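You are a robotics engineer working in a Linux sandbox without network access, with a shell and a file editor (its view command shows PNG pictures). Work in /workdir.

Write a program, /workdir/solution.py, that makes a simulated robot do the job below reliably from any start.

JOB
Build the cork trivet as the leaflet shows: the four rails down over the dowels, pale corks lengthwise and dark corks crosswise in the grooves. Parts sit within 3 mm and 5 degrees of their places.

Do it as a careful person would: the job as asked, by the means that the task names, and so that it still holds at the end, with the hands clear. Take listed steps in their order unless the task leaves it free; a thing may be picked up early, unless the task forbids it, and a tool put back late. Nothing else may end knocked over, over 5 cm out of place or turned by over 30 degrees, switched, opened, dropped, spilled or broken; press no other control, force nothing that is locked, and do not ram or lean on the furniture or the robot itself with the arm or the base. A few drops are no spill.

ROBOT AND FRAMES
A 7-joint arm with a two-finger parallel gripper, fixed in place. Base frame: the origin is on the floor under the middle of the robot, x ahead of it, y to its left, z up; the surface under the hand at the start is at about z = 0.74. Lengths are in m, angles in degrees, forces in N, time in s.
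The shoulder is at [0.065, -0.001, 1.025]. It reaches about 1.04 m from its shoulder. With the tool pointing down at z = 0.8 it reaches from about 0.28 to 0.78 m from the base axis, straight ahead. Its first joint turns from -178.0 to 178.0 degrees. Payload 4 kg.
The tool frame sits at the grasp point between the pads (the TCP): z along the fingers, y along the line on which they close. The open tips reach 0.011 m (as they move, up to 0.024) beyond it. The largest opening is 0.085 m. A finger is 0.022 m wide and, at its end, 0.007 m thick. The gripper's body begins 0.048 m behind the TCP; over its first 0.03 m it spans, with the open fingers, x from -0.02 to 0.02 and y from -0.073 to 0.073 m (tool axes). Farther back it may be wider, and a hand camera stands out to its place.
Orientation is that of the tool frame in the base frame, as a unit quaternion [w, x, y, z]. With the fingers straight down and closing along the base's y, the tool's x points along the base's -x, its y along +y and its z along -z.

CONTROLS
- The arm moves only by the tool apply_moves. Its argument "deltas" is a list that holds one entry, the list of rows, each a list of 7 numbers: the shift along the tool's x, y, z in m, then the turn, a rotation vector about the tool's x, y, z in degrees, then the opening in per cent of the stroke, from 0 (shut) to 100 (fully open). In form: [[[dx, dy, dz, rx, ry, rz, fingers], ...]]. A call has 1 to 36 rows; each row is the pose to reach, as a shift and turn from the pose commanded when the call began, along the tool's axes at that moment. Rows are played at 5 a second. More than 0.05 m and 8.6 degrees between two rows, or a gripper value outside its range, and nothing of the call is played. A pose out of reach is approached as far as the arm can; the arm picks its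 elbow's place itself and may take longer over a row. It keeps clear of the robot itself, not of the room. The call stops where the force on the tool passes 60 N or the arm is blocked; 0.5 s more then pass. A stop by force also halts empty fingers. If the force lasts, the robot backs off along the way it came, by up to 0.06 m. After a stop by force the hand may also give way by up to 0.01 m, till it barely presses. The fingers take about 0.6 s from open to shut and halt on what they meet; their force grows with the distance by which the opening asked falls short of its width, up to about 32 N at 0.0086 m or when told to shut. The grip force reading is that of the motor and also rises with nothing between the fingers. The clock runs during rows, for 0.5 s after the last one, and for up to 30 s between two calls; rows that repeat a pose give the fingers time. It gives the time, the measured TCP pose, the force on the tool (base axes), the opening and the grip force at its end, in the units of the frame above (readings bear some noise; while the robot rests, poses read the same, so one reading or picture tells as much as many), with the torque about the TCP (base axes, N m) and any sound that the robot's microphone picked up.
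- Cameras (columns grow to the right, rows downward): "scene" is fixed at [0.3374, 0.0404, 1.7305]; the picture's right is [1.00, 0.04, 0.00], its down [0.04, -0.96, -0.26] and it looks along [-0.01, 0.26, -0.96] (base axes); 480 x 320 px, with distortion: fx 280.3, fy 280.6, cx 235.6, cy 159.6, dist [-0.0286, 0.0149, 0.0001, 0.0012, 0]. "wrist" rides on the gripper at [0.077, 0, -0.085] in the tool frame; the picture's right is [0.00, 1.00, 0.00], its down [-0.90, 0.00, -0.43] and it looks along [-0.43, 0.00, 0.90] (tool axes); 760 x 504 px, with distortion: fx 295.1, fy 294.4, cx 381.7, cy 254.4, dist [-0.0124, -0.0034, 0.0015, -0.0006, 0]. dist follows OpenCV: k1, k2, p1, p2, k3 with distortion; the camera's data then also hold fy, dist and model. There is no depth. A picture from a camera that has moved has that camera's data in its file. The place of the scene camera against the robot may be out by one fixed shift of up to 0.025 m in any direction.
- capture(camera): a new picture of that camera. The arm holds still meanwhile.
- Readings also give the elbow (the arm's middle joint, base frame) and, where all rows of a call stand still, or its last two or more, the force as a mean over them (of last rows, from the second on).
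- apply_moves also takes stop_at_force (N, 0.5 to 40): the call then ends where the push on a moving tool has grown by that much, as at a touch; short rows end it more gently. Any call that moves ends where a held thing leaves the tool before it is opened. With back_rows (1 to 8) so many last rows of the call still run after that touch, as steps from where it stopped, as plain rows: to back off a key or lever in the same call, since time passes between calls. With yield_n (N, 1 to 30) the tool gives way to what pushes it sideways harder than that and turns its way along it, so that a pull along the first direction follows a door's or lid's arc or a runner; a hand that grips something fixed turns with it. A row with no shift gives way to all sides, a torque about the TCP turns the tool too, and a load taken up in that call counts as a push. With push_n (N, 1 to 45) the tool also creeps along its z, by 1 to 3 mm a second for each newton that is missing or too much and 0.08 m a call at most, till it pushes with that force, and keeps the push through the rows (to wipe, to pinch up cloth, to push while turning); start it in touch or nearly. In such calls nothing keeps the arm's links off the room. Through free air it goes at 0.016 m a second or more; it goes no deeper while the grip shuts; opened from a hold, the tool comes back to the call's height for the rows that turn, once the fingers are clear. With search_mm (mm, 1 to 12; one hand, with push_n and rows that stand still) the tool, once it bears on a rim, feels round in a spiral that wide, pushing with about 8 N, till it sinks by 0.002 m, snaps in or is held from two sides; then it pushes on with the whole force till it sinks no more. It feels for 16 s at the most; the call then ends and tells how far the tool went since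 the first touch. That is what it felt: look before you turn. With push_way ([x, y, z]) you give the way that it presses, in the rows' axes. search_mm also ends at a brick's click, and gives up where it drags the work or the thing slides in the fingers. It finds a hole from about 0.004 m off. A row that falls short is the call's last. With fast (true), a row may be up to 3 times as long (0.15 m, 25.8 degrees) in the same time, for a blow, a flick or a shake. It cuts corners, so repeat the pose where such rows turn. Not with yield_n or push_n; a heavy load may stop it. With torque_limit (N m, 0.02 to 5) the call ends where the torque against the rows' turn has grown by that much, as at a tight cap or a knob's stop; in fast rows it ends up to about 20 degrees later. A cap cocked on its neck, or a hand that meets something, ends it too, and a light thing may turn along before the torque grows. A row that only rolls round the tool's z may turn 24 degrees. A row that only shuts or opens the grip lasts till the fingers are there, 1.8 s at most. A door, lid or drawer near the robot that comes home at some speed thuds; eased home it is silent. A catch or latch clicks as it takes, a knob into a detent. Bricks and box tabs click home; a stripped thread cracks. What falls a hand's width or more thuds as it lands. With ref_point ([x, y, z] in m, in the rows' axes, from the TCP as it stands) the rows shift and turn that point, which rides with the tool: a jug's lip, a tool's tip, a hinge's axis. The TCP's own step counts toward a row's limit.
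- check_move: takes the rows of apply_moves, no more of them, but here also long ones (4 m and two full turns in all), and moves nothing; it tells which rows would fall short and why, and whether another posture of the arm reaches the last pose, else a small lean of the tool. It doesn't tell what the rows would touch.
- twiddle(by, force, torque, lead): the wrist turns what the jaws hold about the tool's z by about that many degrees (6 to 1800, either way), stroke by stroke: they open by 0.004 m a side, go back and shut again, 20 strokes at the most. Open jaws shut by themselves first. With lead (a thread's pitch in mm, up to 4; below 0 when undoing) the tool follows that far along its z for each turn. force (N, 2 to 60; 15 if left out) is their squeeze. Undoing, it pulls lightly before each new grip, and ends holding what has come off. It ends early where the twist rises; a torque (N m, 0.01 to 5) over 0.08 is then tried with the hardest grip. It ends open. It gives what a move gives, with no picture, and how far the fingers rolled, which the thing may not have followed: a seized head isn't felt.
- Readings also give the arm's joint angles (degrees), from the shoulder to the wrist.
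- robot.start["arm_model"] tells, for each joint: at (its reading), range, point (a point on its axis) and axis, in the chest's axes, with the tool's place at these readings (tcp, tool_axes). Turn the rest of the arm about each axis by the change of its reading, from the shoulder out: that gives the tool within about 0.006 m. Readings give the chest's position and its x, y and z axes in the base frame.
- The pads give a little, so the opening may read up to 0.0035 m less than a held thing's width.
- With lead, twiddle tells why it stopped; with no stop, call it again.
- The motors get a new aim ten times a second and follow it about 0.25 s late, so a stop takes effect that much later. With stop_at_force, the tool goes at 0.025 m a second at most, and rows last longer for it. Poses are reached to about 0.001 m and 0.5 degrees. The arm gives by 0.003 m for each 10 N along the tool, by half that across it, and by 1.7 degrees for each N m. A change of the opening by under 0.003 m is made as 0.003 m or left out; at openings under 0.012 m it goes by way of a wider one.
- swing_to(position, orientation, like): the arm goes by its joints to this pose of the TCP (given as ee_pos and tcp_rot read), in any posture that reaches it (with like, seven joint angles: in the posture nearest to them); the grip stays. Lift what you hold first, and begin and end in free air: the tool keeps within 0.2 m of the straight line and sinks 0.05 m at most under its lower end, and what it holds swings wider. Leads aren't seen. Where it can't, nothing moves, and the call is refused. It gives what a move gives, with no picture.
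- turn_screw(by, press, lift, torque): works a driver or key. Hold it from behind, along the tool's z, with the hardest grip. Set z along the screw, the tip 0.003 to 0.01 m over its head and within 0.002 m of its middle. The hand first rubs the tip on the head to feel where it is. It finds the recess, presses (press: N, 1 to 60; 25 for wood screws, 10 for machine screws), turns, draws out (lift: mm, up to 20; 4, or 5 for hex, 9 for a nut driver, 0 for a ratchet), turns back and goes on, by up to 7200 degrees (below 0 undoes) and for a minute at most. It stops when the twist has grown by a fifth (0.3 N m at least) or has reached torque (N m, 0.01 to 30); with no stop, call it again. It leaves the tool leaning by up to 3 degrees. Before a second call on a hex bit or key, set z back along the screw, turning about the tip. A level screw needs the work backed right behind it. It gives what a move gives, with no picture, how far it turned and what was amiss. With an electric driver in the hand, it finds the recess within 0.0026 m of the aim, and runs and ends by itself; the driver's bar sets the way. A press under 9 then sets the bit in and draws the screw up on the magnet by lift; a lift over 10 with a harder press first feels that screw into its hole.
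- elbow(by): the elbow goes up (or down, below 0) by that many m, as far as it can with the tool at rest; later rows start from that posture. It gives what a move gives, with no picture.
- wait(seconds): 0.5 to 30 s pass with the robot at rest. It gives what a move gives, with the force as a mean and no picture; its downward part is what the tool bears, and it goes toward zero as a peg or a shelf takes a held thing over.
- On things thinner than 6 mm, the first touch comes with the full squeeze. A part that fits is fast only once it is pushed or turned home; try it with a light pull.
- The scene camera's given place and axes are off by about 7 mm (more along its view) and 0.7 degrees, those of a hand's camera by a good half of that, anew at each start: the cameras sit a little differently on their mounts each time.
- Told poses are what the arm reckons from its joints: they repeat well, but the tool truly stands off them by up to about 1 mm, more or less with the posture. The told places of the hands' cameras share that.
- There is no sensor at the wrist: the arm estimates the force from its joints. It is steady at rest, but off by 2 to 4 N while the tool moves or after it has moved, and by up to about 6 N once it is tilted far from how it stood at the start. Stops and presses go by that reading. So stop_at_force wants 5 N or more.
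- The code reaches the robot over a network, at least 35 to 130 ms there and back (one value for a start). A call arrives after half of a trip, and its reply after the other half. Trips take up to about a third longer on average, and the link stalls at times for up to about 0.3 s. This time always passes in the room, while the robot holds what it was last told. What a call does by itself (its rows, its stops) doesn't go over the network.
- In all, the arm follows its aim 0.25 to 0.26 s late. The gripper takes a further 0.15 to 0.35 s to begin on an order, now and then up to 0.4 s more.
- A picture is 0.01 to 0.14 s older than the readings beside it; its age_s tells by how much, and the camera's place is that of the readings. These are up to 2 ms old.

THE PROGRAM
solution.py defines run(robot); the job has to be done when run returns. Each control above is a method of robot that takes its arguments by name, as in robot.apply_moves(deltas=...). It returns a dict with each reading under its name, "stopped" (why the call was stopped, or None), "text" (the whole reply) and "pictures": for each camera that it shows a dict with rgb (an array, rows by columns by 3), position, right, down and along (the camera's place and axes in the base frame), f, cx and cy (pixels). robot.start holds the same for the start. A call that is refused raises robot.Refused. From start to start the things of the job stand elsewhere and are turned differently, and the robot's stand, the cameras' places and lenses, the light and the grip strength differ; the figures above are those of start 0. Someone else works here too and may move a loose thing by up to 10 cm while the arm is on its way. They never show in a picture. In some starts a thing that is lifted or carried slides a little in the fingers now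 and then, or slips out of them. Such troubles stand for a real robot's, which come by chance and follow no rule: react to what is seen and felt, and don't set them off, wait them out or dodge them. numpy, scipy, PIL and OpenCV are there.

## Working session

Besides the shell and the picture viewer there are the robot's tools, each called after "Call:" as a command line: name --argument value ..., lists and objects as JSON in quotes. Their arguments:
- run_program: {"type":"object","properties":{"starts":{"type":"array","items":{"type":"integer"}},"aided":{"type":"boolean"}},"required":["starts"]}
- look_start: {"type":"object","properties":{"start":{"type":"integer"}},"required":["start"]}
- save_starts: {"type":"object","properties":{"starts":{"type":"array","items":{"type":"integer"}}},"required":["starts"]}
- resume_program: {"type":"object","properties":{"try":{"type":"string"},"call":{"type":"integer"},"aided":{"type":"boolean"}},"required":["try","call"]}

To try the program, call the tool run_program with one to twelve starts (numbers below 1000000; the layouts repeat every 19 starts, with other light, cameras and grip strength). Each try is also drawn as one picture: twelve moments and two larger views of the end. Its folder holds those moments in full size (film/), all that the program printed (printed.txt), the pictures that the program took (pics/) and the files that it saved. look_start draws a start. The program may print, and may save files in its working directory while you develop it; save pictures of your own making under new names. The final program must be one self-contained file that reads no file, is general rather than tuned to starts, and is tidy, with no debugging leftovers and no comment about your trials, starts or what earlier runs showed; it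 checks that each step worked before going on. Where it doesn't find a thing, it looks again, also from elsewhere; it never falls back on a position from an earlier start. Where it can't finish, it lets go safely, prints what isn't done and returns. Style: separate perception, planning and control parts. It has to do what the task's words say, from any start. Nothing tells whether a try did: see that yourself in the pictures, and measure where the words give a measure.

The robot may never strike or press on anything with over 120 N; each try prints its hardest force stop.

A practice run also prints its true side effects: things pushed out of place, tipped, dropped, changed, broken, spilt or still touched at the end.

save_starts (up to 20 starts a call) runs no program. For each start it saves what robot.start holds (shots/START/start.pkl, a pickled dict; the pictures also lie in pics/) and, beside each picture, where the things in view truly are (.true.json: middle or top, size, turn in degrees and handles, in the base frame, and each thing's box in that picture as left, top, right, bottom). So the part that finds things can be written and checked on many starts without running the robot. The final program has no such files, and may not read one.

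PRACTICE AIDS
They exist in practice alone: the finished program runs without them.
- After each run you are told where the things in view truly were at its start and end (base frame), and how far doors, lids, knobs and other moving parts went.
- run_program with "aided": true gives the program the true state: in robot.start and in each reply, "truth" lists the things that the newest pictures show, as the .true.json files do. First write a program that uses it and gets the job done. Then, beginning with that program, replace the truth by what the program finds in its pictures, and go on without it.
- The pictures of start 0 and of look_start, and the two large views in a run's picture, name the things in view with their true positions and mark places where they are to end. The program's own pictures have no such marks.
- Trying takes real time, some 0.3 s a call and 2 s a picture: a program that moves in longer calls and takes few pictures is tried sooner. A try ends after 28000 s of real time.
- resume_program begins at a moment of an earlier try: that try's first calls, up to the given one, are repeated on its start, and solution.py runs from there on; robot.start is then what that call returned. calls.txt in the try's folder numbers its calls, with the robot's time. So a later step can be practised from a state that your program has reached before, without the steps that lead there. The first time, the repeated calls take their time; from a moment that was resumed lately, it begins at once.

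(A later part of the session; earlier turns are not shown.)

```bash
cd /workdir && cat src/25_detection.py
```

```text
class TopView:
    """Pictures laid onto the level plane of `frame`; each cell comes from the view that sees it most steeply."""

    def __init__(self, views, frame, half, cell, hiding=()):
        self.views, self.frame, self.cell = views, frame, cell
        x, y = np.meshgrid(*(np.arange(-h, h, cell) for h in half))
        self.points = frame.out(np.stack([x, y, 0 * x], -1))
        self.rgb = np.zeros(x.shape + (3,), np.float32)
        steepest, self.seen = np.full(x.shape, 0.45), np.zeros(x.shape, bool)
        for view in views:
            pixels, rays = view.project(self.points), self.points - view.camera.p
            steep = -unit(rays)[..., 2] * (view.sample(view.clear, pixels) > 0.99)
            better = steep > steepest
            for thing in hiding:
                better[better] = thing.entry(view.camera.p, rays[better]) > 1
            self.rgb[better] = view.sample(view.soft, pixels)[better]
            self.seen[better], steepest[better] = True, steep[better]

    def like(self, material):
        return (likeness(material, self.rgb) * self.seen).astype(np.float32)

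    def cells(self, points):
        """Columns and rows under base-frame points."""
        return (self.frame.into(points)[:, :2] - self.frame.into(self.points[0, 0])[:2]) / self.cell

    def at(self, values, points):
        return View.sample(values.astype(np.float32), self.cells(points)[None])[0]

    def within(self, outline, margin=0.0):
        """Which cells lie inside a convex outline of base-frame points, grown by `margin`."""
        hull = cv2.convexHull(np.round(self.cells(outline)).astype(np.int32))
        mask = cv2.fillConvexPoly(np.zeros(self.seen.shape, np.uint8), hull, 1)
        disc = cv2.getStructuringElement(cv2.MORPH_ELLIPSE, (2 * round(abs(margin) / self.cell) + 1,) * 2)
        return (cv2.dilate if margin > 0 else cv2.erode)(mask, disc) > 0

    def stencil(self, length, width, angle, offset=0.0):
        """A kernel that covers a turned rectangle, shifted sideways by `offset`."""
        reach = math.ceil(0.5 * math.hypot(length, width + 2 * abs(offset)) / self.cell) + 1
        x, y = np.meshgrid(*[np.arange(-reach, reach + 1) * self.cell] * 2)
        c, s = direction(angle)[:2]
        along, across = np.abs(c * x + s * y), np.abs(c * y - s * x - offset)
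        return (ramp(along, (length + self.cell) / 2, (length - self.cell) / 2)
                * ramp(across, (width + self.cell) / 2, (width - self.cell) / 2)).astype(np.float32)

    def peaks(self, scores, angles, least, apart):
        """The poses at which the best score over all angles is a local maximum, best first."""
        best, which = np.max(scores, axis=0), np.argmax(scores, axis=0)
        size = 2 * round(apart / self.cell) + 1
        cells = np.argwhere((best > least) & (best >= cv2.dilate(best, np.ones((size, size), np.uint8))))
        cells = sorted(map(tuple, cells), key=lambda cell: -best[cell])
        return [Pose.flat(self.points[cell], self.frame.yaw + angles[which[cell]]) for cell in cells]

    def rectangles(self, evidence, length, width, least):
        """Where a rectangle of this size is filled by the evidence and stands out from its surroundings."""
        evidence = np.where(self.seen, evidence, 0.3).astype(np.float32)
        angles = np.arange(0, 180, np.clip(math.degrees(0.012 / length) * 1.5, 5, 15))
        scores = []
        for angle in angles:
            outer = self.stencil(length + 0.016, width + 0.016, angle)
            inner = self.stencil(length - 0.002, width - 0.002, angle)
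            inner = np.pad(inner, (len(outer) - len(inner)) // 2)
            kernel = inner / inner.sum() - 0.6 * (outer - inner) / (outer - inner).sum()
            scores.append(cv2.filter2D(evidence, -1, kernel, borderType=cv2.BORDER_CONSTANT))
        return self.peaks(scores, angles, least, 0.45 * width)


def best_view(views, thing):
    """The view that shows most of a thing, and of these the steepest."""
    points = thing.pose.out(thing.shape.skin[::5])
    return max(views, key=lambda view: view.sees(points).mean() + 0.5 * unit(view.camera.p - thing.pose.p)[2])


def find_table(top):
    """The outline of the green table top, or None."""
    green = cv2.morphologyEx((top.like("table") > 0.5).astype(np.uint8), cv2.MORPH_OPEN, np.ones((3, 3)))
    _, labels, stats, _ = cv2.connectedComponentsWithStats(green)
    large = 1 + np.flatnonzero(stats[1:, cv2.CC_STAT_AREA] * top.cell ** 2 > 0.01)
    points = top.points[np.isin(labels, large)]
    return points[cv2.convexHull(points[:, :2].astype(np.float32), returnPoints=False)[:, 0]] if len(points) else None


def find_leaflet(top, table):
    """The leaflet, by the long straight foot, facing the robot, where its white face meets the green table."""
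    evidence = top.like("paper") * top.within(table, -0.02) - top.like("table")
    angles, scores = np.arange(0, 360, 2.0), []
    away = unit((top.points - SHOULDER)[..., :2])
    for angle in angles:
        face, front = (top.stencil(LEAFLET_WIDTH, 0.012, angle, side * 0.008) for side in (1, -1))
        facing = away @ direction(top.frame.yaw + angle + 90)[:2] > 0.55
        scores.append(facing * cv2.filter2D(evidence, -1, (face - front) / (2 * face.sum()), borderType=cv2.BORDER_CONSTANT))
    feet = top.peaks(scores, angles, 0.65, 0.03)
    return Thing(LEAFLET, feet[0].nudged((0, 0, 0, -LEAFLET_LEAN, 0, 0))) if feet else None


def board_places(top, table):
    """Where wooden rectangles of the board's size lie on the table, best first."""
    places = top.rectangles(top.like("wood") * top.within(table), BOARD.length, BOARD.width, 0.5)
    return [Pose.flat((*place.p[:2], TABLE_Z), place.yaw) for place in places[:3]]


def find_board(view, near, table, sigmas, seated=(), others=()):
    """The board's best fit round about a pose, or None. A bare board is tried both ways round."""
    fits = []
    for place in board_places(TopView([view], near.shifted(UP * RIB_TOP), (0.28, 0.28), 0.002, others), table):
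        for half_turn in (0, 180)[:1 if seated else 2]:
            guess = Pose.flat(place.p, near.yaw + wrap(place.yaw - near.yaw, 180) + half_turn)
            fits.append(fit_board(view, guess, sigmas, 0.01, seated, others))
    return max(fits, key=lambda fit: fit.support, default=None)


def find_room(top, parts):
    """For each cell, how far it is from anything but bare table and the rails that lie on it."""
    free = top.like("table") > 0.5
    for part in parts:
        if part.shape in RAILS and part.pose.p[2] < TABLE_Z + RAIL_SIDE / 2 + 0.002:
            free |= top.within(part.skin, 0.012)
    free = cv2.morphologyEx(free.astype(np.uint8), cv2.MORPH_CLOSE, np.ones((3, 3)))
    return cv2.distanceTransform(free, cv2.DIST_L2, 5) * top.cell


def colour_along(view, part, stations, others=()):
    """How much the line of a part's top has the part's colour, at those of the stations that are in sight."""
    axis = part.pose.R[:, 0]
    top = part.on_axis(stations) + (UP - axis * axis[2]) * part.shape.width / 2
    return likeness(part.shape.material, view.sample(view.soft, view.project(top)[None]))[0, view.sees(top, others)]


def has_colour(view, part, others=()):
    """Whether the part's top has the part's colour; None if it is hidden."""
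    colour = colour_along(view, part, np.linspace(-0.38, 0.38, 15) * part.shape.length, others)
    return bool(colour.mean() > 0.7) if len(colour) >= 5 else None


def runs_on(view, part):
    """How much the part's colour goes on beyond one of its ends, from 0 to 1."""
    beyond = part.shape.length / 2 + np.linspace(0.005, 0.014, 4)
    return max(colour_along(view, part, end * beyond).sum() / len(beyond) for end in (-1, 1))


def end_mismatch(view, rail, ends):
    """The share of the picture round the points `ends` in which a rail's silhouette and its colour disagree."""
    across = np.mgrid[-0.016:0.0161:0.001, -0.016:0.0161:0.001].reshape(2, -1).T @ view.camera.R[:, :2].T
    points = (ends[:, None] + across).reshape(-1, 3)
    rgb = view.sample(view.rgb, view.project(points)[None])[0]
    coloured = np.maximum(likeness("rail", rgb), ramp(rgb.max(-1), 35, 20))
    covered = np.isfinite(rail.entry(view.camera.p, points - view.camera.p))
    return (np.abs(covered - coloured) * view.sees(points)).mean()


def fit_best(views, shape, guesses, sigmas):
    """The best fit from several guesses. A rail is tried on each face; the shape of its ends tells which is right."""
    if shape in CORKS:
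        return max((fit_part(views, shape, guess, sigmas, 0.006) for guess in guesses), key=lambda fit: fit.support)
    fits = [fit_part(views, shape, guess.nudged((0, 0, 0, roll, 0, 0)),
                     np.array(sigmas)[[0, 2, 1, 3, 5, 4]] if roll % 180 else sigmas, 0.006)
            for guess in guesses for roll in (0, 90, 180, 270)]
    ends = Thing(shape, max(fits, key=lambda fit: fit.support).pose).on_axis((-shape.hole_x, shape.hole_x))
    return max(fits, key=lambda fit: fit.support + fit.lengthwise - END_WEIGHT * np.mean(
        [end_mismatch(view, Thing(shape, fit.pose), ends) for view in views]))


END_WEIGHT = 20


def leaning(view, part, pitch, height):
    """The pose, at the part's place in the picture, in which it slopes by `pitch` from a height over the table."""
    R = Pose.flat(part.pose.p, part.pose.yaw).nudged((0, 0, 0, 0, pitch, 0)).R
    sight = part.pose.p - view.camera.p
    return Pose(view.camera.p + sight * (TABLE_Z + height + part.shape.depth(R) - view.camera.p[2]) / sight[2], R)


def fit_level(views, part):
    """Fits a part that rests on the table or in a tray, where a cork may also stand on its end."""
    if part.shape in RAILS:
        return fit_best(views, part.shape, [leaning(views[0], part, 0, 0.0)], [0.01, 0.01, 0.001, 0.1, 0.1, 5])
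    lying, standing = (leaning(views[0], part, pitch, 0.003) for pitch in (0, 90))
    return max(fit_best(views, part.shape, [lying], [0.01, 0.01, 0.003, 1e-3, 0.3, 10]),
               fit_best(views, part.shape, [standing], [0.003, 0.01, 0.01, 1e-3, 0.3, 0.3]),
               key=lambda fit: fit.support)


def fit_propped(views, part, heights=(0.002, 0.011, 0.02, 0.029)):
    """Fits a part that may lie on other things, at any slope, from about one of the heights over the table."""
    is_rail = part.shape in RAILS
    guesses = [leaning(views[0], part, pitch, height)
               for height in heights for pitch in ((0, -6, 6) if is_rail else (0, -20, 20, -50, 50, 90))]
    return fit_best(views, part.shape, guesses,
                          [0.01, 0.01, 0.01, 10, 5, 5] if is_rail else [0.01, 0.01, 0.01, 1e-3, 15, 10])


def likely_parts(top, where, shape):
    """Rough poses for parts of a shape in the cells `where`."""
    places = top.rectangles(top.like(shape.material) * where, shape.length, shape.width, 0.3)
    return [Thing(shape, place.shifted(-UP * 0.004)) for place in places[:12]]


def credible(sightings, known=()):
    """Of (view, shape, fit) triples, the parts that are well confirmed and not explained by others; best first."""
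    candidates, parts = [], []
    for view, shape, fit in sightings:
        part = Thing(shape, fit.pose)
        if min(fit.support, fit.lengthwise) > 0.5 and has_colour(view, part) and part.skin[:, 2].min() > TABLE_Z - 0.008:
            candidates.append((fit.support + 0.5 * fit.lengthwise - 0.5 * runs_on(view, part), part, view))
    for _, part, view in sorted(candidates, key=lambda candidate: -candidate[0]):
        if not part.is_explained([*known, *parts], view.camera.p):
            parts.append(part)
    return parts


def find_parts(top, where):
    """The parts that lie in the cells `where`, best first."""
    sightings = []
    for rough in [part for shape in PARTS for part in likely_parts(top, where, shape)]:
        view = best_view(top.views, rough)
        fit = fit_level([view], rough)
        if min(fit.support, fit.lengthwise) <= 0.5:
            fit = fit_propped([view], rough, [0.004])
        sightings.append((view, rough.shape, fit))
    return credible(sightings)


def board_top(view, board):
    return TopView([view], board.shifted(UP * 0.03), (0.21, 0.19), 0.002)


def unexplained(top, before, seated):
    """The cells on and about the trivet that show no seated part, or have changed since `before`."""
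    where = np.ones(top.seen.shape, bool)
    for part in seated:
        where &= ~top.within(part.skin, 0.004)
    if before is not None:
        change = np.abs(np.log(top.rgb + 4) - np.log(before.rgb + 4)).max(-1) * (top.seen & before.seen)
        where |= cv2.GaussianBlur(change, (0, 0), 1.5) > 0.1
    return where & top.within(top.frame.out(BOARD.corners), 0.09)


def find_strays(views, top, where, shape, known):
    """The parts of a shape, other than the known ones, that lie any way in the cells `where`; best first."""
    return credible([(views[0], shape, fit_propped(views, rough)) for rough in likely_parts(top, where, shape)], known)


def is_seated(view, seat, others):
    """Whether a part is seen in its place, within the job's measure; what is hidden counts as unchanged."""
    coloured = has_colour(view, seat, others)
    if coloured is None:
        return True
    fit = fit_part([view], seat.shape, seat.pose, [0.003, 0.003, 0.001, 0.1, 0.5, 3], 0.003, others)
    return coloured and fit.lengthwise > 0.5 and Thing(seat.shape, fit.pose).lies_in(seat)


def fit_held(view, shape, expected):
    """The pose of a part in the fingers, which let it slide and tilt only in the plane of the pads; or None."""
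    if shape in CORKS:
        for reach, least in ((0.003, 0.45), (0.009, 0.8)):
            fit = fit_part([view], shape, expected, [0.0003, 0.004, 0.002, 1e-3, 0.5, 0.5], reach)
            _, across, up = expected.into(fit.pose.p)
            if fit.lengthwise > least and abs(across) < 0.01 and -0.01 < up < 0.003:
                return fit.pose
        return None
    fit = fit_part([view], shape, expected, [0.01, 0.0007, 0.0007, 0.3, 3, 0.4], 0.003)
    if fit.support < 0.7:
        fit = max((fit_part([view], shape, expected.nudged((shift, 0, 0, 0, pitch, 0)),
                            [0.01, 0.0007, 0.003, 0.3, 4, 0.4], 0.007)
                   for shift in (0, -0.012, 0.012) for pitch in (0, -8, 8, -16, 16)), key=lambda fit: fit.support)
    return fit.pose if fit.support > 0.55 else None


def on_dowels(pose, seat):
    """Whether a rail at this pose has the dowels of its seat well inside both its holes."""
    shape = seat.shape
    under = (shape.tab_side - 1) * RAIL_SIDE / 4
    holes = seat.pose.into(pose.out([(end * shape.hole_x, 0, under) for end in (-1, 1)]))
    beside = np.hypot(np.abs(holes[:, 0]) - shape.hole_x, holes[:, 1])
    return beside.max() < 0.002 and holes[:, 2].max() < RAIL_SIDE / 2 - 0.002
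```

```bash
cd /workdir && cat src/30_planning.py
```

```text
# ======================================================================================
# Planning
# ======================================================================================

UPPER_ARM, FOREARM, WRIST_TO_TCP = 0.4208, 0.3143, 0.3095
WRIST_RANGE = (0.255, 0.718)     # of its distance from the shoulder
FINGERS_DOWN = np.diag([-1.0, 1.0, -1.0])
HOVER = 0.08                     # how far over its grasp a part is looked at
RELEASE = 0.007                  # how far the fingers open beyond a part's width to let it go
ROLL_OVER = 52.0                 # a rail that is let go at this roll, its edge on the table, falls onto its next face


@dataclass
class Scene:
    """What is known of the table."""
    table: np.ndarray = None
    leaflet: Thing = None
    board: Pose = None
    seated: list = field(default_factory=list)
    loose: list = field(default_factory=list)
    grid: TopView = None
    room: np.ndarray = None     # for each cell of the grid, how far the bare table reaches round it

    def placed(self, seat):
        return Thing(seat.shape, self.board @ seat.pose)

    def open_seats(self, shape):
        return [seat for seat in SEATS if seat.shape is shape and seat not in self.seated]

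    def next_shape(self):
        return next((shape for shape in PARTS if self.open_seats(shape)), None)

    def missing(self, shape):
        """How many parts of a shape are neither seated nor known to lie loose."""
        return len(self.open_seats(shape)) - sum(part.shape is shape for part in self.loose)

    def on_board(self, part):
        above = self.board.into(part.skin)
        return bool((np.abs(above[:, :2]) < np.array(PLATE_HALF) - 0.002).all(1).any())

    def tall(self):
        return [self.leaflet] if self.leaflet else []

    def leaflet_gap(self, points):
        return self.leaflet.distance(points).min() if self.leaflet else math.inf

    def things(self, but=None):
        """The board and all parts, but for one seat or loose part."""
        return ([Thing(BOARD, self.board)] + [self.placed(seat) for seat in self.seated if seat is not but]
                + [part for part in self.loose if part is not but])

    def obstacles(self, but=None):
        return self.tall() + [Thing(DOWELS, self.board)] + self.things(but)


def azimuth(point):
    return bearing(np.asarray(point) - SHOULDER)


def hand_pose(point, heading, pitch=0.0, roll=0.0):
    """Fingers down, the camera looking along `heading`; pitch swings the tips that way, roll to its left."""
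    return Pose(point, turn((0, 0, heading)) @ turn((0, -pitch, 0)) @ turn((roll, 0, 0)) @ FINGERS_DOWN)


def lean_of(pose):
    """The rotation vector that takes fingers from straight down to where they point."""
    axis = np.cross(-UP, pose.R[:, 2])
    return unit(axis) * math.degrees(math.atan2(np.linalg.norm(axis), -pose.R[2, 2]))


def wrist_of(pose):
    return pose.p - WRIST_TO_TCP * pose.R[:, 2]


def twist_of(pose):
    """About the angle of the last joint: 0 with the camera on the side away from the shoulder."""
    upright = turn(-lean_of(pose)) @ pose.R
    return wrap(bearing(upright[:, 0]) - azimuth(wrist_of(pose)))


def plain_posture(pose):
    """Joint angles with the elbow straight up, near enough to judge a pose and choose a posture by."""
    reach = wrist_of(pose) - SHOULDER
    span = np.clip(np.linalg.norm(reach), *WRIST_RANGE)
    bend = math.degrees(math.acos((span ** 2 - UPPER_ARM ** 2 - FOREARM ** 2) / (2 * UPPER_ARM * FOREARM)))
    lift = math.degrees(math.acos((span ** 2 + UPPER_ARM ** 2 - FOREARM ** 2) / (2 * UPPER_ARM * span)))
    shoulder = math.degrees(math.atan2(np.hypot(*reach[:2]), reach[2])) - lift
    outward = math.degrees(math.atan2(pose.R[:, 2] @ direction(bearing(reach)), -pose.R[2, 2]))
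    return [bearing(reach), shoulder, 0.0, bend, 0.0, 180 - shoulder - bend - outward, twist_of(pose)]


def strain(pose):
    """How awkward a hand pose is for the arm; infinite where it is out of reach."""
    if not WRIST_RANGE[0] < np.linalg.norm(wrist_of(pose) - SHOULDER) < WRIST_RANGE[1]:
        return math.inf
    joints = plain_posture(pose)
    if abs(joints[0]) > 115 or not 6 < joints[5] < 112 or abs(joints[6]) > 172:
        return math.inf
    return (joints[6] / 110) ** 4


@functools.lru_cache(maxsize=32)
def hand_skin(*openings):
    """Points on the hand, in the tool frame, with the fingers at each of the openings."""
    return np.concatenate([box.skin(0.025) for box in HAND_BOXES] + [
        box.skin(0.004 if box.high[2] > tip_reach(opening) - 0.02 else 0.012)
        for opening in openings for box in finger_boxes(opening)])


def clearance(points, obstacles):
    """How near the points come to the table or an obstacle."""
    low = points[points[:, 2] < max(TABLE_Z + 0.09, points[:, 2].min() + 1e-6)]
    return min([points[:, 2].min() - TABLE_Z] + [
        thing.distance(points if thing.shape is LEAFLET else low).min() for thing in obstacles])


def cheapest(options, extra):
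    """Of (cost, option) pairs, the option for which cost plus `extra(option)` is least; None if all are infinite."""
    best, least = None, math.inf
    for cost, option in sorted(options, key=lambda pair: pair[0]):
        if cost >= least:
            break
        cost += extra(option)
        if cost < least:
            best, least = option, cost
    return best


def crowding(gap, least, ample):
    """A cost that is nothing for an ample gap and infinite below the least one."""
    return math.inf if gap < least else 4 * float(ramp(gap, ample, least))


def camera_view(target, distance, heading, pitch=-SIGHT_SLANT, roll=0.0):
    """The hand pose that shows `target` in the part of the picture that the fingers leave free."""
    R = hand_pose((0, 0, 0), heading, pitch, roll).R
    sight = R @ turn((0, -SIGHT_SLANT, 0)) @ UP
    return Pose(np.asarray(target) - distance * sight - R @ CAMERA_AT, R)


def plan_view(target, distance, scene, headings=range(0, 360, 30), pitch=-SIGHT_SLANT):
    """A pose to look at `target` from: at one of the headings and as near to the given pitch as can be."""
    options = []
    for heading, tilt, roll in itertools.product(headings, (0, -14, 14, -28), (0, -14, 14, -28, 28)):
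        pose = camera_view(target, distance, heading, pitch + tilt, roll)
        options.append((0.2 * math.hypot(tilt, roll) + strain(pose), pose))
    return cheapest(options, lambda pose: crowding(scene.leaflet_gap(pose.out(hand_skin(MAX_OPENING))), 0.01, 0.03))


def plan_sweep(number):
    """Poses, high over everything, that show all that is in reach; each sweep has viewpoints of its own."""
    first, radius = ((105, 0.48), (90, 0.56), (97, 0.4))[number % 3]
    targets = [(angle, SHOULDER + radius * direction(angle)) for angle in range(first, -106, -30)]
    return [camera_view((*target[:2], TABLE_Z), 0.46, angle + 270) for angle, target in targets]


def straight_path(start, end):
    return lambda t: start.nudged(t * start.step_to(end))


def arc_path(start, end):
    """Carries the wrist round the shoulder; the hand turns early, the way that its last joint allows."""
    def coordinates(pose):
        wrist = wrist_of(pose) - SHOULDER
        return np.r_[np.hypot(*wrist[:2]), bearing(wrist), pose.p[2], twist_of(pose), lean_of(pose)]

    a, b = coordinates(start), coordinates(end)

    def at(t):
        radius, angle, z, _, *lean = a + t * (b - a)
        twist = a[3] + min(1.0, t / 0.7) * (b[3] - a[3])
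        R = turn(lean) @ hand_pose((0, 0, 0), angle + twist + 180).R
        point = SHOULDER + radius * direction(angle) + WRIST_TO_TCP * R[:, 2]
        return Pose((point[0], point[1], z), R)
    return at


def along_path(path, stride):
    """Poses at most `stride` and a row's turn apart, easing in at the end so that it is met exactly."""
    ts = np.linspace(0, 1, 41)
    poses = [path(t) for t in ts]
    steps = np.array([a.step_to(b) for a, b in zip(poses, poses[1:])])
    cost = np.maximum(np.linalg.norm(steps[:, :3], axis=1) / stride, np.linalg.norm(steps[:, 3:], axis=1) / 7.5)
    spent = np.r_[0, np.cumsum(cost + 1e-9)]
    ease, total = min(0.006 / stride, 0.3), spent[-1]
    if total < 2 * ease:
        return [path(1.0)]
    marks = np.r_[np.linspace(0, total - ease, math.ceil(total - ease) + 1)[1:], total]
    return [path(t) for t in np.interp(marks, spent, ts)]


def plan_route(start, goal, height, skin, scene):
    """Paths up to `height`, over to the goal and down, drawn in toward the robot as far as the leaflet asks."""
    def drawn_in(pose, radius):
        wrist = (wrist_of(pose) - SHOULDER) * (1, 1, 0)
        return pose.shifted(-unit(wrist) * max(0.0, np.linalg.norm(wrist) - radius))

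    def gap(pose):
        return scene.leaflet_gap(pose.out(skin))

    rise, over = (pose.shifted(UP * max(0.0, height - pose.p[2])) for pose in (start, goal))
    needed = min(0.02, gap(rise), gap(over)) - 0.002
    for radius in (1.0, 0.55, 0.48, 0.42, 0.36, 0.3):
        stops = [rise, drawn_in(rise, radius), drawn_in(over, radius), over]
        middle = arc_path(*stops[1:3])
        if all(gap(middle(t)) > needed for t in np.linspace(0, 1, 25)):
            break
    before, after = ([straight_path(a, b) for a, b in zip(poses, poses[1:]) if np.linalg.norm(a.p - b.p) > 5e-4]
                     for poses in ([start] + stops[:2], stops[2:] + [goal]))
    return before + [middle] + after


def upright(part):
    """The roll that turns a part's frame into the like one that points most nearly up, and that frame."""
    up = part.pose.R.T @ UP
    roll = math.degrees(math.atan2(-up[1], up[2]))
    if part.shape in RAILS:
        roll = 90 * round(roll / 90)
    return roll, part.pose.nudged((0, 0, 0, roll, 0, 0))


@dataclass
class Grasp:
    shape: Shape
    hand: Pose
    hold: Pose          # the part's upright frame in the tool frame
    width: float        # of the part between the pads
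    opening: float      # on the way down
    final: bool         # whether the part can go to its seat in this grasp
    roll_over: float = 0.0      # the roll at which it is to be set down


def grasp_options(part):
    """Ways to take a part, with their costs. Leaning ones reach nearer and farther, to fetch it."""
    roll_needed, frame = upright(part)

    def hand(point, heading, pitch, roll, width, rise):
        """The pose in the part's frame with the finger tips `rise` short of its axis."""
        return hand_pose(point, heading, pitch, roll) @ Pose((0, 0, -tip_reach(width) - rise))

    if part.shape in RAILS:
        for heading, shift, pitch, roll, opening in itertools.product(
                (0, 180), (0, 0.02, -0.025, 0.05, -0.05), (0, -18, 18), (0, -8, 8, -16, 16), (0.034, 0.026)):
            square = pitch == roll == 0
            roll_over = np.sign(roll_needed) * ROLL_OVER * square
            point = -direction(heading) * (shift + part.shape.hole_x - 0.5 * (CAMERA_AT[0] + part.shape.hole_x))
            local = hand(point, heading, pitch, roll, RAIL_SIDE, 0.003 if roll_over else 0.001)
            final = square and not roll_needed and 0 <= shift <= 0.02
            cost = 10 * (not final) + 5 * (not square) + 0.1 * abs(pitch) + 0.15 * abs(roll) + 60 * abs(shift)
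            yield cost + 2 * (opening < 0.03), Grasp(
                part.shape, frame @ local, local.inverse(), RAIL_SIDE, opening, final, roll_over)
        return
    for heading, pitch, rise, opening in itertools.product(
            (90, 270), (0, -12, 12, -24, 24, -36, 36), (0.002, 0.005, 0.0075, 0.0095), (0.064, 0.054)):
        local, unpitched = (hand((0, 0, 0), heading, angle, 0, CORK_LENGTH, rise) for angle in (pitch, 0))
        yield 0.1 * abs(pitch) + 900 * (rise - 0.002) + 2 * (opening < 0.06), Grasp(
            part.shape, frame @ local, unpitched.inverse(), CORK_LENGTH, opening, True)
    spins = range(-180, 180, 30) if abs(frame.R[2, 0]) > 0.9 else (0, -15, 15)
    for heading, pitch, spin, opening in itertools.product((0, 180), range(-52, 53, 13), spins, (0.044, 0.032)):
        local = hand((0, 0, 0), heading, pitch, 0, 2 * CORK_RADIUS, -0.004)
        pose = frame.nudged((0, 0, 0, spin, 0, 0)) @ local
        yield 10 + 0.1 * np.linalg.norm(lean_of(pose)) + 0.05 * abs(pitch) + 2 * (opening < 0.04), Grasp(
            part.shape, pose, local.inverse(), 2 * CORK_RADIUS, opening, False)


def is_near(pose, other):
    step = pose.step_to(other)
    return np.linalg.norm(step[:3]) < 0.012 and np.linalg.norm(step[3:]) < 8


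def plan_grasp(part, obstacles, failed=()):
    """The best grasp that is in reach, clear of the obstacles and unlike those that failed; or None."""
    def difficulty(grasp):
        cost = strain(grasp.hand) + strain(grasp.hand.shifted(UP * HOVER))
        if cost == math.inf:
            return cost
        cost += 6 * sum(is_near(grasp.hand, other) for other in failed)
        points = grasp.hand.out(hand_skin(grasp.opening, grasp.width))
        return cost + crowding(clearance(points, obstacles), 0.0002, 0.005)
    return cheapest(grasp_options(part), difficulty)


def choose_part(scene, failed):
    """The part to take next: first what lies astray on the board, then the handiest of the kind that is due."""
    def order(part):
        return np.linalg.norm(part.pose.p - scene.board.p) - 20 * part.pose.p[2] - 2 * scene.on_board(part)

    def difficulty(part):
        failures = sum(np.linalg.norm((hand.p - part.pose.p)[:2]) < 0.03 for hand in failed)
        return 0.7 * failures + (plan_grasp(part, scene.obstacles(but=part), failed) is None)

    return cheapest([(order(part), part) for part in scene.loose
                     if part.shape is scene.next_shape() or scene.on_board(part)], difficulty)


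def just_clear(hand, skin, obstacles):
    """The hand pose, raised till the fingers clear the table and the obstacles."""
    for lift in np.arange(0, 0.02, 0.0005):
        if clearance(hand.out(skin) + UP * lift, obstacles) > 0.001:
            break
    return hand.shifted(UP * lift)


def plan_flip(seat, grasp, scene):
    """Which way round a held part is to go into its seat, as a turn about the vertical; or None."""
    def difficulty(flip):
        hand = scene.placed(seat).pose @ Pose.flat((0, 0, 0.005), flip) @ grasp.hold.inverse()
        return (strain(hand) + strain(hand.shifted(UP * 0.04))
                + crowding(scene.leaflet_gap(hand.out(hand_skin(grasp.width))), 0.0, 0.03))
    return cheapest([(0, 0), (0, 180)], difficulty)


def plan_rest(grasp, hand, scene, failed=()):
    """A hand pose that sets the held part down on bare table, where it can be taken for its seat; or None."""
    shape, now = grasp.shape, hand @ grasp.hold
    spots = scene.grid.points[::5, ::5][scene.room[::5, ::5] > 0.03]
    radii = np.linalg.norm((spots - SHOULDER)[:, :2], axis=1)
    spots = [spot for spot in spots[(0.31 < radii) & (radii < 0.62)]
             if all(np.linalg.norm((spot - other)[:2]) > 0.04 for other in failed)]
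    obstacles, skin = scene.obstacles(), hand_skin(grasp.width, grasp.width + RELEASE)
    axis = np.linspace(-0.5, 0.5, 9)[:, None] * (shape.length, 0, 0)

    def resting(spot, yaw):
        pose = Pose.flat((*spot[:2], 0), yaw).nudged((0, 0, 0, grasp.roll_over, 0, 0))
        return Thing(shape, pose.shifted(UP * (TABLE_Z + shape.depth(pose.R))))

    def difficulty(place):
        part = resting(*place)
        pose = part.pose @ grasp.hold.inverse()
        cost = crowding(scene.grid.at(scene.room, part.pose.out(axis)).min(), 0.018, 0.05)
        if cost < math.inf:
            cost += strain(pose) + strain(pose.shifted(UP * 0.04))
        if cost < math.inf:
            points = pose.out(skin)
            cost += crowding(min(thing.distance(part.skin).min() for thing in obstacles), 0.012, 0.04)
            cost += crowding(scene.leaflet_gap(points), 0.015, 0.04)
            cost += 6 * (scene.grid.at(scene.room, points[points[:, 2] < TABLE_Z + 0.032]).min() < 0.006)
            cost += 6 * (min(thing.distance(points[points[:, 2] < TABLE_Z + 0.04]).min() for thing in obstacles) < 0.01)
        return cost

    place = cheapest([(10 * np.linalg.norm((spot - now.p)[:2]) + abs(twist) / 120, (spot, now.yaw + twist))
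                      for spot in spots for twist in range(-180, 180, 30)], difficulty)
    if place is None:
        return None
    hand = resting(*place).pose @ grasp.hold.inverse()
    return hand.shifted(-UP * 0.002) if grasp.roll_over else just_clear(hand, skin, [])
```

```bash
cd /workdir && cat src/40_control.py src/50_job.py
```

```text
# ======================================================================================
# Control
# ======================================================================================

CARRY_LEVEL = TABLE_Z + 0.047    # that finger tips and held parts stay above between places


class Trouble(Exception):
    """A step did not work; the message says what was seen or felt."""


class Arm:
    """Moves the hand through base-frame poses and keeps its newest readings."""

    def __init__(self, robot):
        self.robot, self.reading = robot, robot.start
        self.order, self.grasp = MAX_OPENING, None
        self.mount, self.gains = Pose(), None

    @property
    def pose(self):
        w, x, y, z = self.reading["tcp_rot"]
        return Pose(self.reading["ee_pos"], Rotation.from_quat([x, y, z, w]).as_matrix())

    @property
    def opening(self):
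        return self.reading["grip_width"]

    def look(self):
        reply = self.robot.capture(camera="wrist")
        self.note(reply)
        return View(reply["pictures"]["wrist"], self.pose, self.opening, self.mount, self.gains)

    def amended(self, view):
        """An earlier view, with what is known of the camera by now."""
        return View(view.picture, view.tool, view.opening, self.mount, self.gains)

    def held(self):
        return [Thing(self.grasp.shape, self.pose @ self.grasp.hold)] if self.grasp else []

    def note(self, reply):
        """Takes in a reply, and tells when the fingers have lost their part."""
        self.reading = {**self.reading, **reply}
        if self.grasp and ("left the tool" in (reply["stopped"] or "") or self.opening < self.grasp.width - 0.008):
            shape, self.grasp = self.grasp.shape, None
            raise Trouble(f"the {shape.name} slipped out of the fingers")

    def play(self, poses, **options):
        """Goes through the poses, unless a touch that was asked for ends the move."""
        percent = float(np.clip(100 * self.order / MAX_OPENING, 0, 100))
        while poses:
            base, rows = self.pose, []
            for pose in poses[:36]:
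                step = base.step_to(pose)
                if rows and np.linalg.norm(step[3:]) > 165:
                    break
                rows.append([*map(float, step), percent])
            poses = poses[len(rows):]
            try:
                self.note(self.robot.apply_moves(deltas=[rows], **options))
            except self.robot.Refused as refusal:
                raise Trouble(f"a move was refused: {refusal}") from refusal
            if self.reading["stopped"] and options:
                return
            if self.reading["stopped"] or "out of reach" in self.reading["text"]:
                raise Trouble(f"a move was not completed: {self.reading['stopped'] or 'out of reach'}")

    def move(self, goal, stride=0.02):
        self.play(along_path(straight_path(self.pose, goal), stride))

    def rise(self, by):
        self.move(self.pose.shifted(UP * by), 0.015)

    def rise_to(self, height):
        if self.pose.p[2] < height - 0.002:
            self.rise(height - self.pose.p[2])

    def feel(self, goal, force=8.0, way=-UP):
        """Lines up with the goal, then goes that way to it until something is touched; gives what is left to go."""
        first = max(0.0, (goal.p - self.pose.p) @ way - 0.005)
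        poses = along_path(straight_path(self.pose, goal.shifted(-way * first)), 0.02)
        poses += [goal.shifted(-way * left) for left in np.linspace(first, 0, 1 + math.ceil(first / 0.004))[1:]]
        self.play(poses, stop_at_force=force)
        return (goal.p - self.pose.p) @ way

    def travel(self, goal, scene):
        """Takes the hand, and what it holds, over the things on the table and round the leaflet."""
        skin = hand_skin(round(self.opening, 2), self.order)
        if self.grasp:
            skin = np.concatenate([skin, self.grasp.hold.out(self.grasp.shape.skin)])
        height = CARRY_LEVEL + max(-(skin @ pose.R.T)[:, 2].min() for pose in (self.pose, goal))
        paths = plan_route(self.pose, goal, height, skin, scene)
        self.play([pose for path in paths for pose in along_path(path, 0.02 if self.grasp else 0.04)])

    def grip(self, opening):
        self.order = opening
        self.play([self.pose])
        return self.opening

    def release(self, opening):
        self.grasp = None
        self.grip(opening)

    def raise_elbow(self):
        if abs(self.reading["joint angles"][2]) > 20:
            with contextlib.suppress(self.robot.Refused):
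                self.note(self.robot.elbow(by=0.2))

    def swing(self, goal):
        """Goes by the joints, into the plain elbow-up posture."""
        x, y, z, w = map(float, Rotation.from_matrix(goal.R).as_quat())
        try:
            self.note(self.robot.swing_to(position=goal.p.tolist(), orientation=[w, x, y, z],
                                          like=[float(angle) for angle in plain_posture(goal)]))
        except self.robot.Refused:
            return False
        return not self.reading["stopped"]


# ======================================================================================
# The job
# ======================================================================================

PATIENCE = 30                    # steps that may pass without a further part being seated
BOARD_ROUGHLY = [0.01, 0.01, 0.01, 1, 1, 3]            # sigmas, before the camera is calibrated
BOARD_ON_TABLE = [0.01, 0.01, 0.0005, 0.1, 0.1, 3]
CALIBRATION_VIEWS = [            # twist, pitch, distance, shift to the side
    (100, -15, 0.27, 0), (60, 0, 0.21, 0.07), (20, -28, 0.2, -0.07),
    (-20, 0, 0.21, 0.07), (-60, 0, 0.21, -0.07), (-100, -25, 0.2, 0)]


class Job:
    def __init__(self, robot):
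        self.arm, self.scene = Arm(robot), Scene()
        self.sweeps, self.calibrated, self.stale = 0, False, True
        self.tidy_board = None
        self.failed_grasps, self.failed_rests = [], []

    def run(self):
        most, idle = 0, 0
        while not self.is_done() and idle < PATIENCE:
            try:
                self.step()
            except Trouble as trouble:
                print(f"Trouble: {trouble}.")
                self.stale = True
                with contextlib.suppress(Trouble):
                    self.arm.rise_to(TABLE_Z + 0.08)
            seated = len(self.scene.seated)
            most, idle = max(most, seated), 0 if seated > most else idle + 1
        self.finish()

    def is_done(self):
        return len(self.scene.seated) == len(SEATS) and not self.stale

    def step(self):
        grasp = self.arm.grasp
        if grasp and grasp.final and grasp.shape is self.scene.next_shape() and not self.stale:
            self.assemble()
        elif grasp:
            self.set_down()
        elif self.stale:
            self.take_stock()
        else:
            self.fetch()

    def finish(self):
        arm = self.arm
        with contextlib.suppress(Trouble):
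            if arm.grasp:
                arm.feel(arm.pose.shifted(UP * (TABLE_Z - arm.pose.p[2])))
                arm.release(arm.grasp.width + RELEASE)
            arm.rise_to(TABLE_Z + 0.12)
        left = [f"{len(seats)} x {shape.name}" for shape in PARTS if (seats := self.scene.open_seats(shape))]
        print("The trivet is built." if self.is_done() else f"Not done: {', '.join(left) or 'the last check'}.")

    # ---- Looking

    def sweep(self):
        """Pictures of all that is in reach."""
        arm, poses = self.arm, plan_sweep(self.sweeps)
        if azimuth(arm.pose.p) < 0:
            poses.reverse()
        self.sweeps += 1
        arm.order = MAX_OPENING
        if self.scene.table is None:
            arm.rise_to(poses[0].p[2])
            arm.swing(poses[0])
        views = []
        for pose in poses:
            arm.travel(pose, self.scene)
            views.append(arm.look())
        if arm.gains is None:
            arm.gains = View.balance(np.concatenate([view.picture["rgb"] for view in views]).astype(np.float32))
        return views

    def take_stock(self):
        """Finds the table, the leaflet, the board and all parts anew."""
        arm, scene = self.arm, self.scene
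        views = self.sweep()

        def plan_of(height, cell):
            return TopView([arm.amended(view) for view in views], Pose((0.3, 0, TABLE_Z + height)),
                           (0.7, 1.0), cell, scene.tall())

        leaflet, scene.leaflet = scene.leaflet, None
        top = plan_of(0.0, 0.004)
        table = find_table(top)
        scene.leaflet = table is not None and find_leaflet(top, table) or leaflet
        if table is None:
            raise Trouble("the table is not in sight")
        scene.table = table
        places = board_places(plan_of(RIB_TOP, 0.004), table)
        if places:
            yaw = scene.board.yaw if scene.board else 0.0
            scene.board = Pose.flat(places[0].p, yaw + wrap(places[0].yaw - yaw, 180))
        elif scene.board is None:
            raise Trouble("the board is not in sight")
        if not self.calibrated:
            self.calibrate()
        top = plan_of(0.014, 0.0025)
        where = top.within(table, 0.02) & ~top.within(scene.board.out(BOARD.corners))
        scene.loose = []
        for part in find_parts(top, where):
            if scene.missing(part.shape) > 0 and not scene.on_board(part):
                scene.loose.append(part)
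        scene.grid = plan_of(0.0, 0.004)
        scene.room = find_room(scene.grid, scene.loose)
        self.inspect()
        self.stale = False

    def calibrate(self):
        """Finds how the camera sits on the hand, by looking at the board from all round."""
        arm, scene = self.arm, self.scene
        arm.mount, fits, heading = Pose(), [], azimuth(scene.board.p) + 180
        for twist, pitch, distance, aside in CALIBRATION_VIEWS:
            target = scene.board.p + aside * direction(heading + twist + 90)
            pose = plan_view(target, distance, scene, [heading + twist], pitch)
            if pose is None:
                continue
            arm.travel(pose, scene)
            fit = find_board(arm.look(), scene.board, scene.table, BOARD_ROUGHLY)
            arm.raise_elbow()
            if fit and fit.support > 0.65:
                fits.append(fit)
                arm.mount, scene.board, miss = calibrate(fits, fit.pose, arm.mount)
                if miss > 0.9:
                    raise Trouble("the views of the board do not agree")
        if len(fits) < 4:
            raise Trouble("the board was not seen well enough to calibrate the camera")
        self.calibrated = True

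    def sight_board(self, view):
        """Measures the board where it was last seen; False if it is not there."""
        fit = fit_board(view, self.scene.board, BOARD_ON_TABLE, 0.003, self.scene.seated, self.arm.held())
        if fit.support > 0.55:
            self.scene.board = Pose.flat((*fit.pose.p[:2], TABLE_Z), fit.pose.yaw)
        return fit.support > 0.55

    def view_board(self, headings=(90, 270)):
        """A picture from right over the board, which is sought round about if it has been moved."""
        arm, scene = self.arm, self.scene
        for _ in range(3):
            pose = plan_view(scene.board.p, 0.22, scene, [scene.board.yaw + heading for heading in headings])
            pose = pose or plan_view(scene.board.p, 0.22, scene)
            if pose is None:
                break
            arm.travel(pose, scene)
            view, aimed_at = arm.look(), scene.board
            if not self.sight_board(view):
                fit = find_board(view, scene.board, scene.table, BOARD_ON_TABLE, scene.seated, arm.held())
                if fit is None or fit.support < 0.45:
                    break
                scene.board = Pose.flat((*fit.pose.p[:2], TABLE_Z), fit.pose.yaw)
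            if is_near(scene.board, aimed_at):
                return view
        raise Trouble("the board is not where it was seen")

    def side_view(self, point, distance):
        """A list with a further picture of a point, from another side; empty if there is no such view."""
        heading = bearing(-self.arm.pose.R[:, 0])
        pose = plan_view(point, distance, self.scene, [heading + 60, heading - 60], 10)
        if pose is None:
            return []
        self.arm.travel(pose, self.scene)
        return [self.arm.look()]

    def inspect(self):
        """Looks the trivet over: for missing parts that lie astray on it, and that each seated part is in its place."""
        arm, scene = self.arm, self.scene
        arm.order = MAX_OPENING
        view = self.view_board()
        top, seated = board_top(view, scene.board), [scene.placed(seat) for seat in scene.seated]
        sought = [shape for shape in PARTS if self.stale and scene.missing(shape) > 0]
        if sought:
            views, where = [view] + self.side_view(scene.board.p, 0.24), unexplained(top, self.tidy_board, seated)
            for shape in sought:
                strays = find_strays(views, top, where, shape, seated + scene.loose)
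                scene.loose += strays[:scene.missing(shape)]

        def doubted(view, seats):
            return [seat for seat in seats if not is_seated(view, scene.placed(seat), scene.things(but=seat))]

        amiss = doubted(view, scene.seated)
        amiss = amiss and doubted(self.view_board((0, 180)), amiss)
        arm.raise_elbow()
        if amiss:
            scene.seated = [seat for seat in scene.seated if seat not in amiss]
            raise Trouble(f"a {amiss[0].shape.name} is not seen in its place")
        if not any(scene.missing(shape) > 0 for shape in sought) and not any(map(scene.on_board, scene.loose)):
            self.tidy_board = top

    def sight_part(self, part):
        """Measures a loose part from where the hand is, and from the side too unless it plainly lies level."""
        views = [self.arm.look()]
        fit = fit_level(views, part)
        if fit.support < 0.8 or fit.pose.p[2] > TABLE_Z + 0.02 or self.scene.on_board(part):
            views += self.side_view(part.pose.p, 0.2)
            fit = max(fit_level(views, part), fit_propped(views, part), key=lambda fit: fit.support)
        if fit.support < 0.5 or has_colour(views[0], Thing(part.shape, fit.pose)) is False:
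            raise Trouble(f"the {part.shape.name} is not where it was seen")
        part.pose = fit.pose

    def sight_hold(self, view):
        """Measures how the part lies in the fingers; False if it cannot be made out."""
        grasp = self.arm.grasp
        pose = fit_held(view, grasp.shape, view.tool @ grasp.hold)
        if pose:
            grasp.hold = view.tool.inverse() @ pose
        return pose is not None

    # ---- Handling

    def fetch(self):
        """Takes up the next part after a close look; one that lies in a seat already is just pressed home."""
        arm, scene = self.arm, self.scene
        part = choose_part(scene, self.failed_grasps)
        if part is None:
            raise Trouble(f"no {scene.next_shape().name} is in sight")
        grasp = plan_grasp(part, scene.obstacles(but=part), self.failed_grasps)
        hover = grasp.hand.shifted(UP * HOVER) if grasp else plan_view(part.pose.p, 0.2, scene)
        self.failed_grasps.append(grasp.hand if grasp else part.pose)
        if hover is None:
            raise Trouble(f"the {part.shape.name} is out of reach")
        arm.order = grasp.opening if grasp else MAX_OPENING
        arm.travel(hover, scene)
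        self.sight_part(part)
        self.failed_grasps.pop()
        seat = next((seat for seat in scene.open_seats(part.shape) if part.lies_in(scene.placed(seat))), None)
        if seat and self.press_home(seat):
            scene.loose.remove(part)
            self.inspect()
        else:
            self.pick(part)

    def pick(self, part):
        arm, scene = self.arm, self.scene
        grasp = plan_grasp(part, scene.obstacles(but=part), self.failed_grasps)
        self.failed_grasps.append(grasp.hand if grasp else part.pose)
        if grasp is None:
            raise Trouble(f"there is no way to take the {part.shape.name}")
        arm.order = grasp.opening
        arm.travel(grasp.hand.nudged((0, 0, -0.03, 0, 0, 0)), scene)
        if arm.feel(grasp.hand, way=grasp.hand.R[:, 2]) > 0.003:
            raise Trouble(f"the fingers met something on the way to the {part.shape.name}")
        held = abs(arm.grip(0.0) - grasp.width) < 0.004
        if held and part.shape in RAILS:
            held = fit_held(arm.look(), part.shape, part.pose) is not None
        if not held:
            arm.release(grasp.opening)
            raise Trouble(f"the fingers did not close on the {part.shape.name} as planned")
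        self.failed_grasps.pop()
        scene.loose.remove(part)
        arm.grasp = grasp
        arm.rise(0.03)

    def set_down(self):
        """Lays the held part on bare table; a rail that is not right way up is tipped onto its next face."""
        arm, scene, grasp = self.arm, self.scene, self.arm.grasp
        hand = plan_rest(grasp, arm.pose, scene, self.failed_rests)
        if hand is None:
            self.failed_rests.clear()
            raise Trouble(f"there is no room to set the {grasp.shape.name} down")
        self.failed_rests.append((hand @ grasp.hold).p)
        arm.travel(hand.shifted(UP * 0.03), scene)
        if arm.feel(hand) > 0.008:
            raise Trouble("something lies where the part was to be set down")
        self.failed_rests.pop()
        lying = arm.pose @ grasp.hold
        arm.release(grasp.width + RELEASE)
        arm.move(arm.pose.nudged((0, 0, -0.03, 0, 0, 0)), 0.01)
        middle = lying.p - np.sign(grasp.roll_over) * RAIL_SIDE / 2 * direction(lying.yaw + 90)
        scene.loose.append(Thing(grasp.shape, Pose.flat((*middle[:2], TABLE_Z + grasp.shape.width / 2), lying.yaw)))

    def assemble(self):
        """Puts the held part into the farthest of its seats, presses it home and checks the trivet."""
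        arm, scene = self.arm, self.scene
        seat = max(scene.open_seats(arm.grasp.shape),
                   key=lambda seat: np.linalg.norm(scene.placed(seat).pose.p - arm.pose.p))
        if not any(self.insert(seat) for _ in range(4)):
            raise Trouble(f"the {seat.shape.name} does not go into its seat")
        arm.release(arm.grasp.width + RELEASE)
        arm.rise(0.025)
        if not self.press_home(seat):
            raise Trouble(f"the {seat.shape.name} is not felt in its seat")
        self.inspect()

    def insert(self, seat):
        """Lowers the held part as far into its seat as the fingers can follow; False if it did not go in."""
        arm, scene, grasp = self.arm, self.scene, self.arm.grasp
        is_rail, flip = seat.shape in RAILS, plan_flip(seat, grasp, scene)
        if flip is None:
            raise Trouble(f"the seat of the {seat.shape.name} is out of reach")

        def hand_at(height, outward=0.0):
            shift = UP * height + outward * unit(scene.board.R @ (seat.pose.p * (1, 1, 0)))
            return (scene.placed(seat).pose @ Pose.flat((0, 0, 0), flip) @ grasp.hold.inverse()).shifted(shift)

        arm.travel(hand_at(0.028, 0.022 if is_rail else 0.0), scene)
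        view = arm.look()
        if not self.sight_hold(view) and is_rail:
            raise Trouble(f"the {seat.shape.name} cannot be made out in the fingers")
        if not self.sight_board(view):
            self.view_board()
            return False
        if is_rail:
            arm.move(hand_at(0.026))
        goal = just_clear(hand_at(0.0), hand_skin(grasp.width, grasp.width + RELEASE), scene.obstacles())
        went_in = arm.feel(goal) < 0.0025
        if went_in and is_rail:
            view = arm.look()
            went_in = (self.sight_hold(view) and self.sight_board(view)
                       and on_dowels(view.tool @ grasp.hold, scene.placed(seat)))
        if not went_in:
            arm.rise(0.025)
        return went_in

    def press_home(self, seat):
        """Presses on a part with shut fingers, harder if it is tight; True once its top is felt at the right height."""
        arm, scene = self.arm, self.scene
        top = scene.placed(seat).pose.p + UP * seat.shape.width / 2
        home = hand_pose(top + UP * tip_reach(0.0), bearing(-arm.pose.R[:, 0]))
        arm.grip(0.0)
        if not is_near(arm.pose.shifted(UP * (home.p[2] - arm.pose.p[2])), home):
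            arm.travel(home.shifted(UP * 0.025), scene)
        for force in (10.0, 25.0):
            depth = 0.003 + 0.0004 * force
            height = arm.feel(home.shifted(-UP * depth), force) - depth
            arm.rise(0.012)
            if not 0.002 < height < 0.009:
                break
        if abs(height) <= 0.002:
            scene.seated.append(seat)
        return abs(height) <= 0.002


def run(robot):
    Job(robot).run()
```

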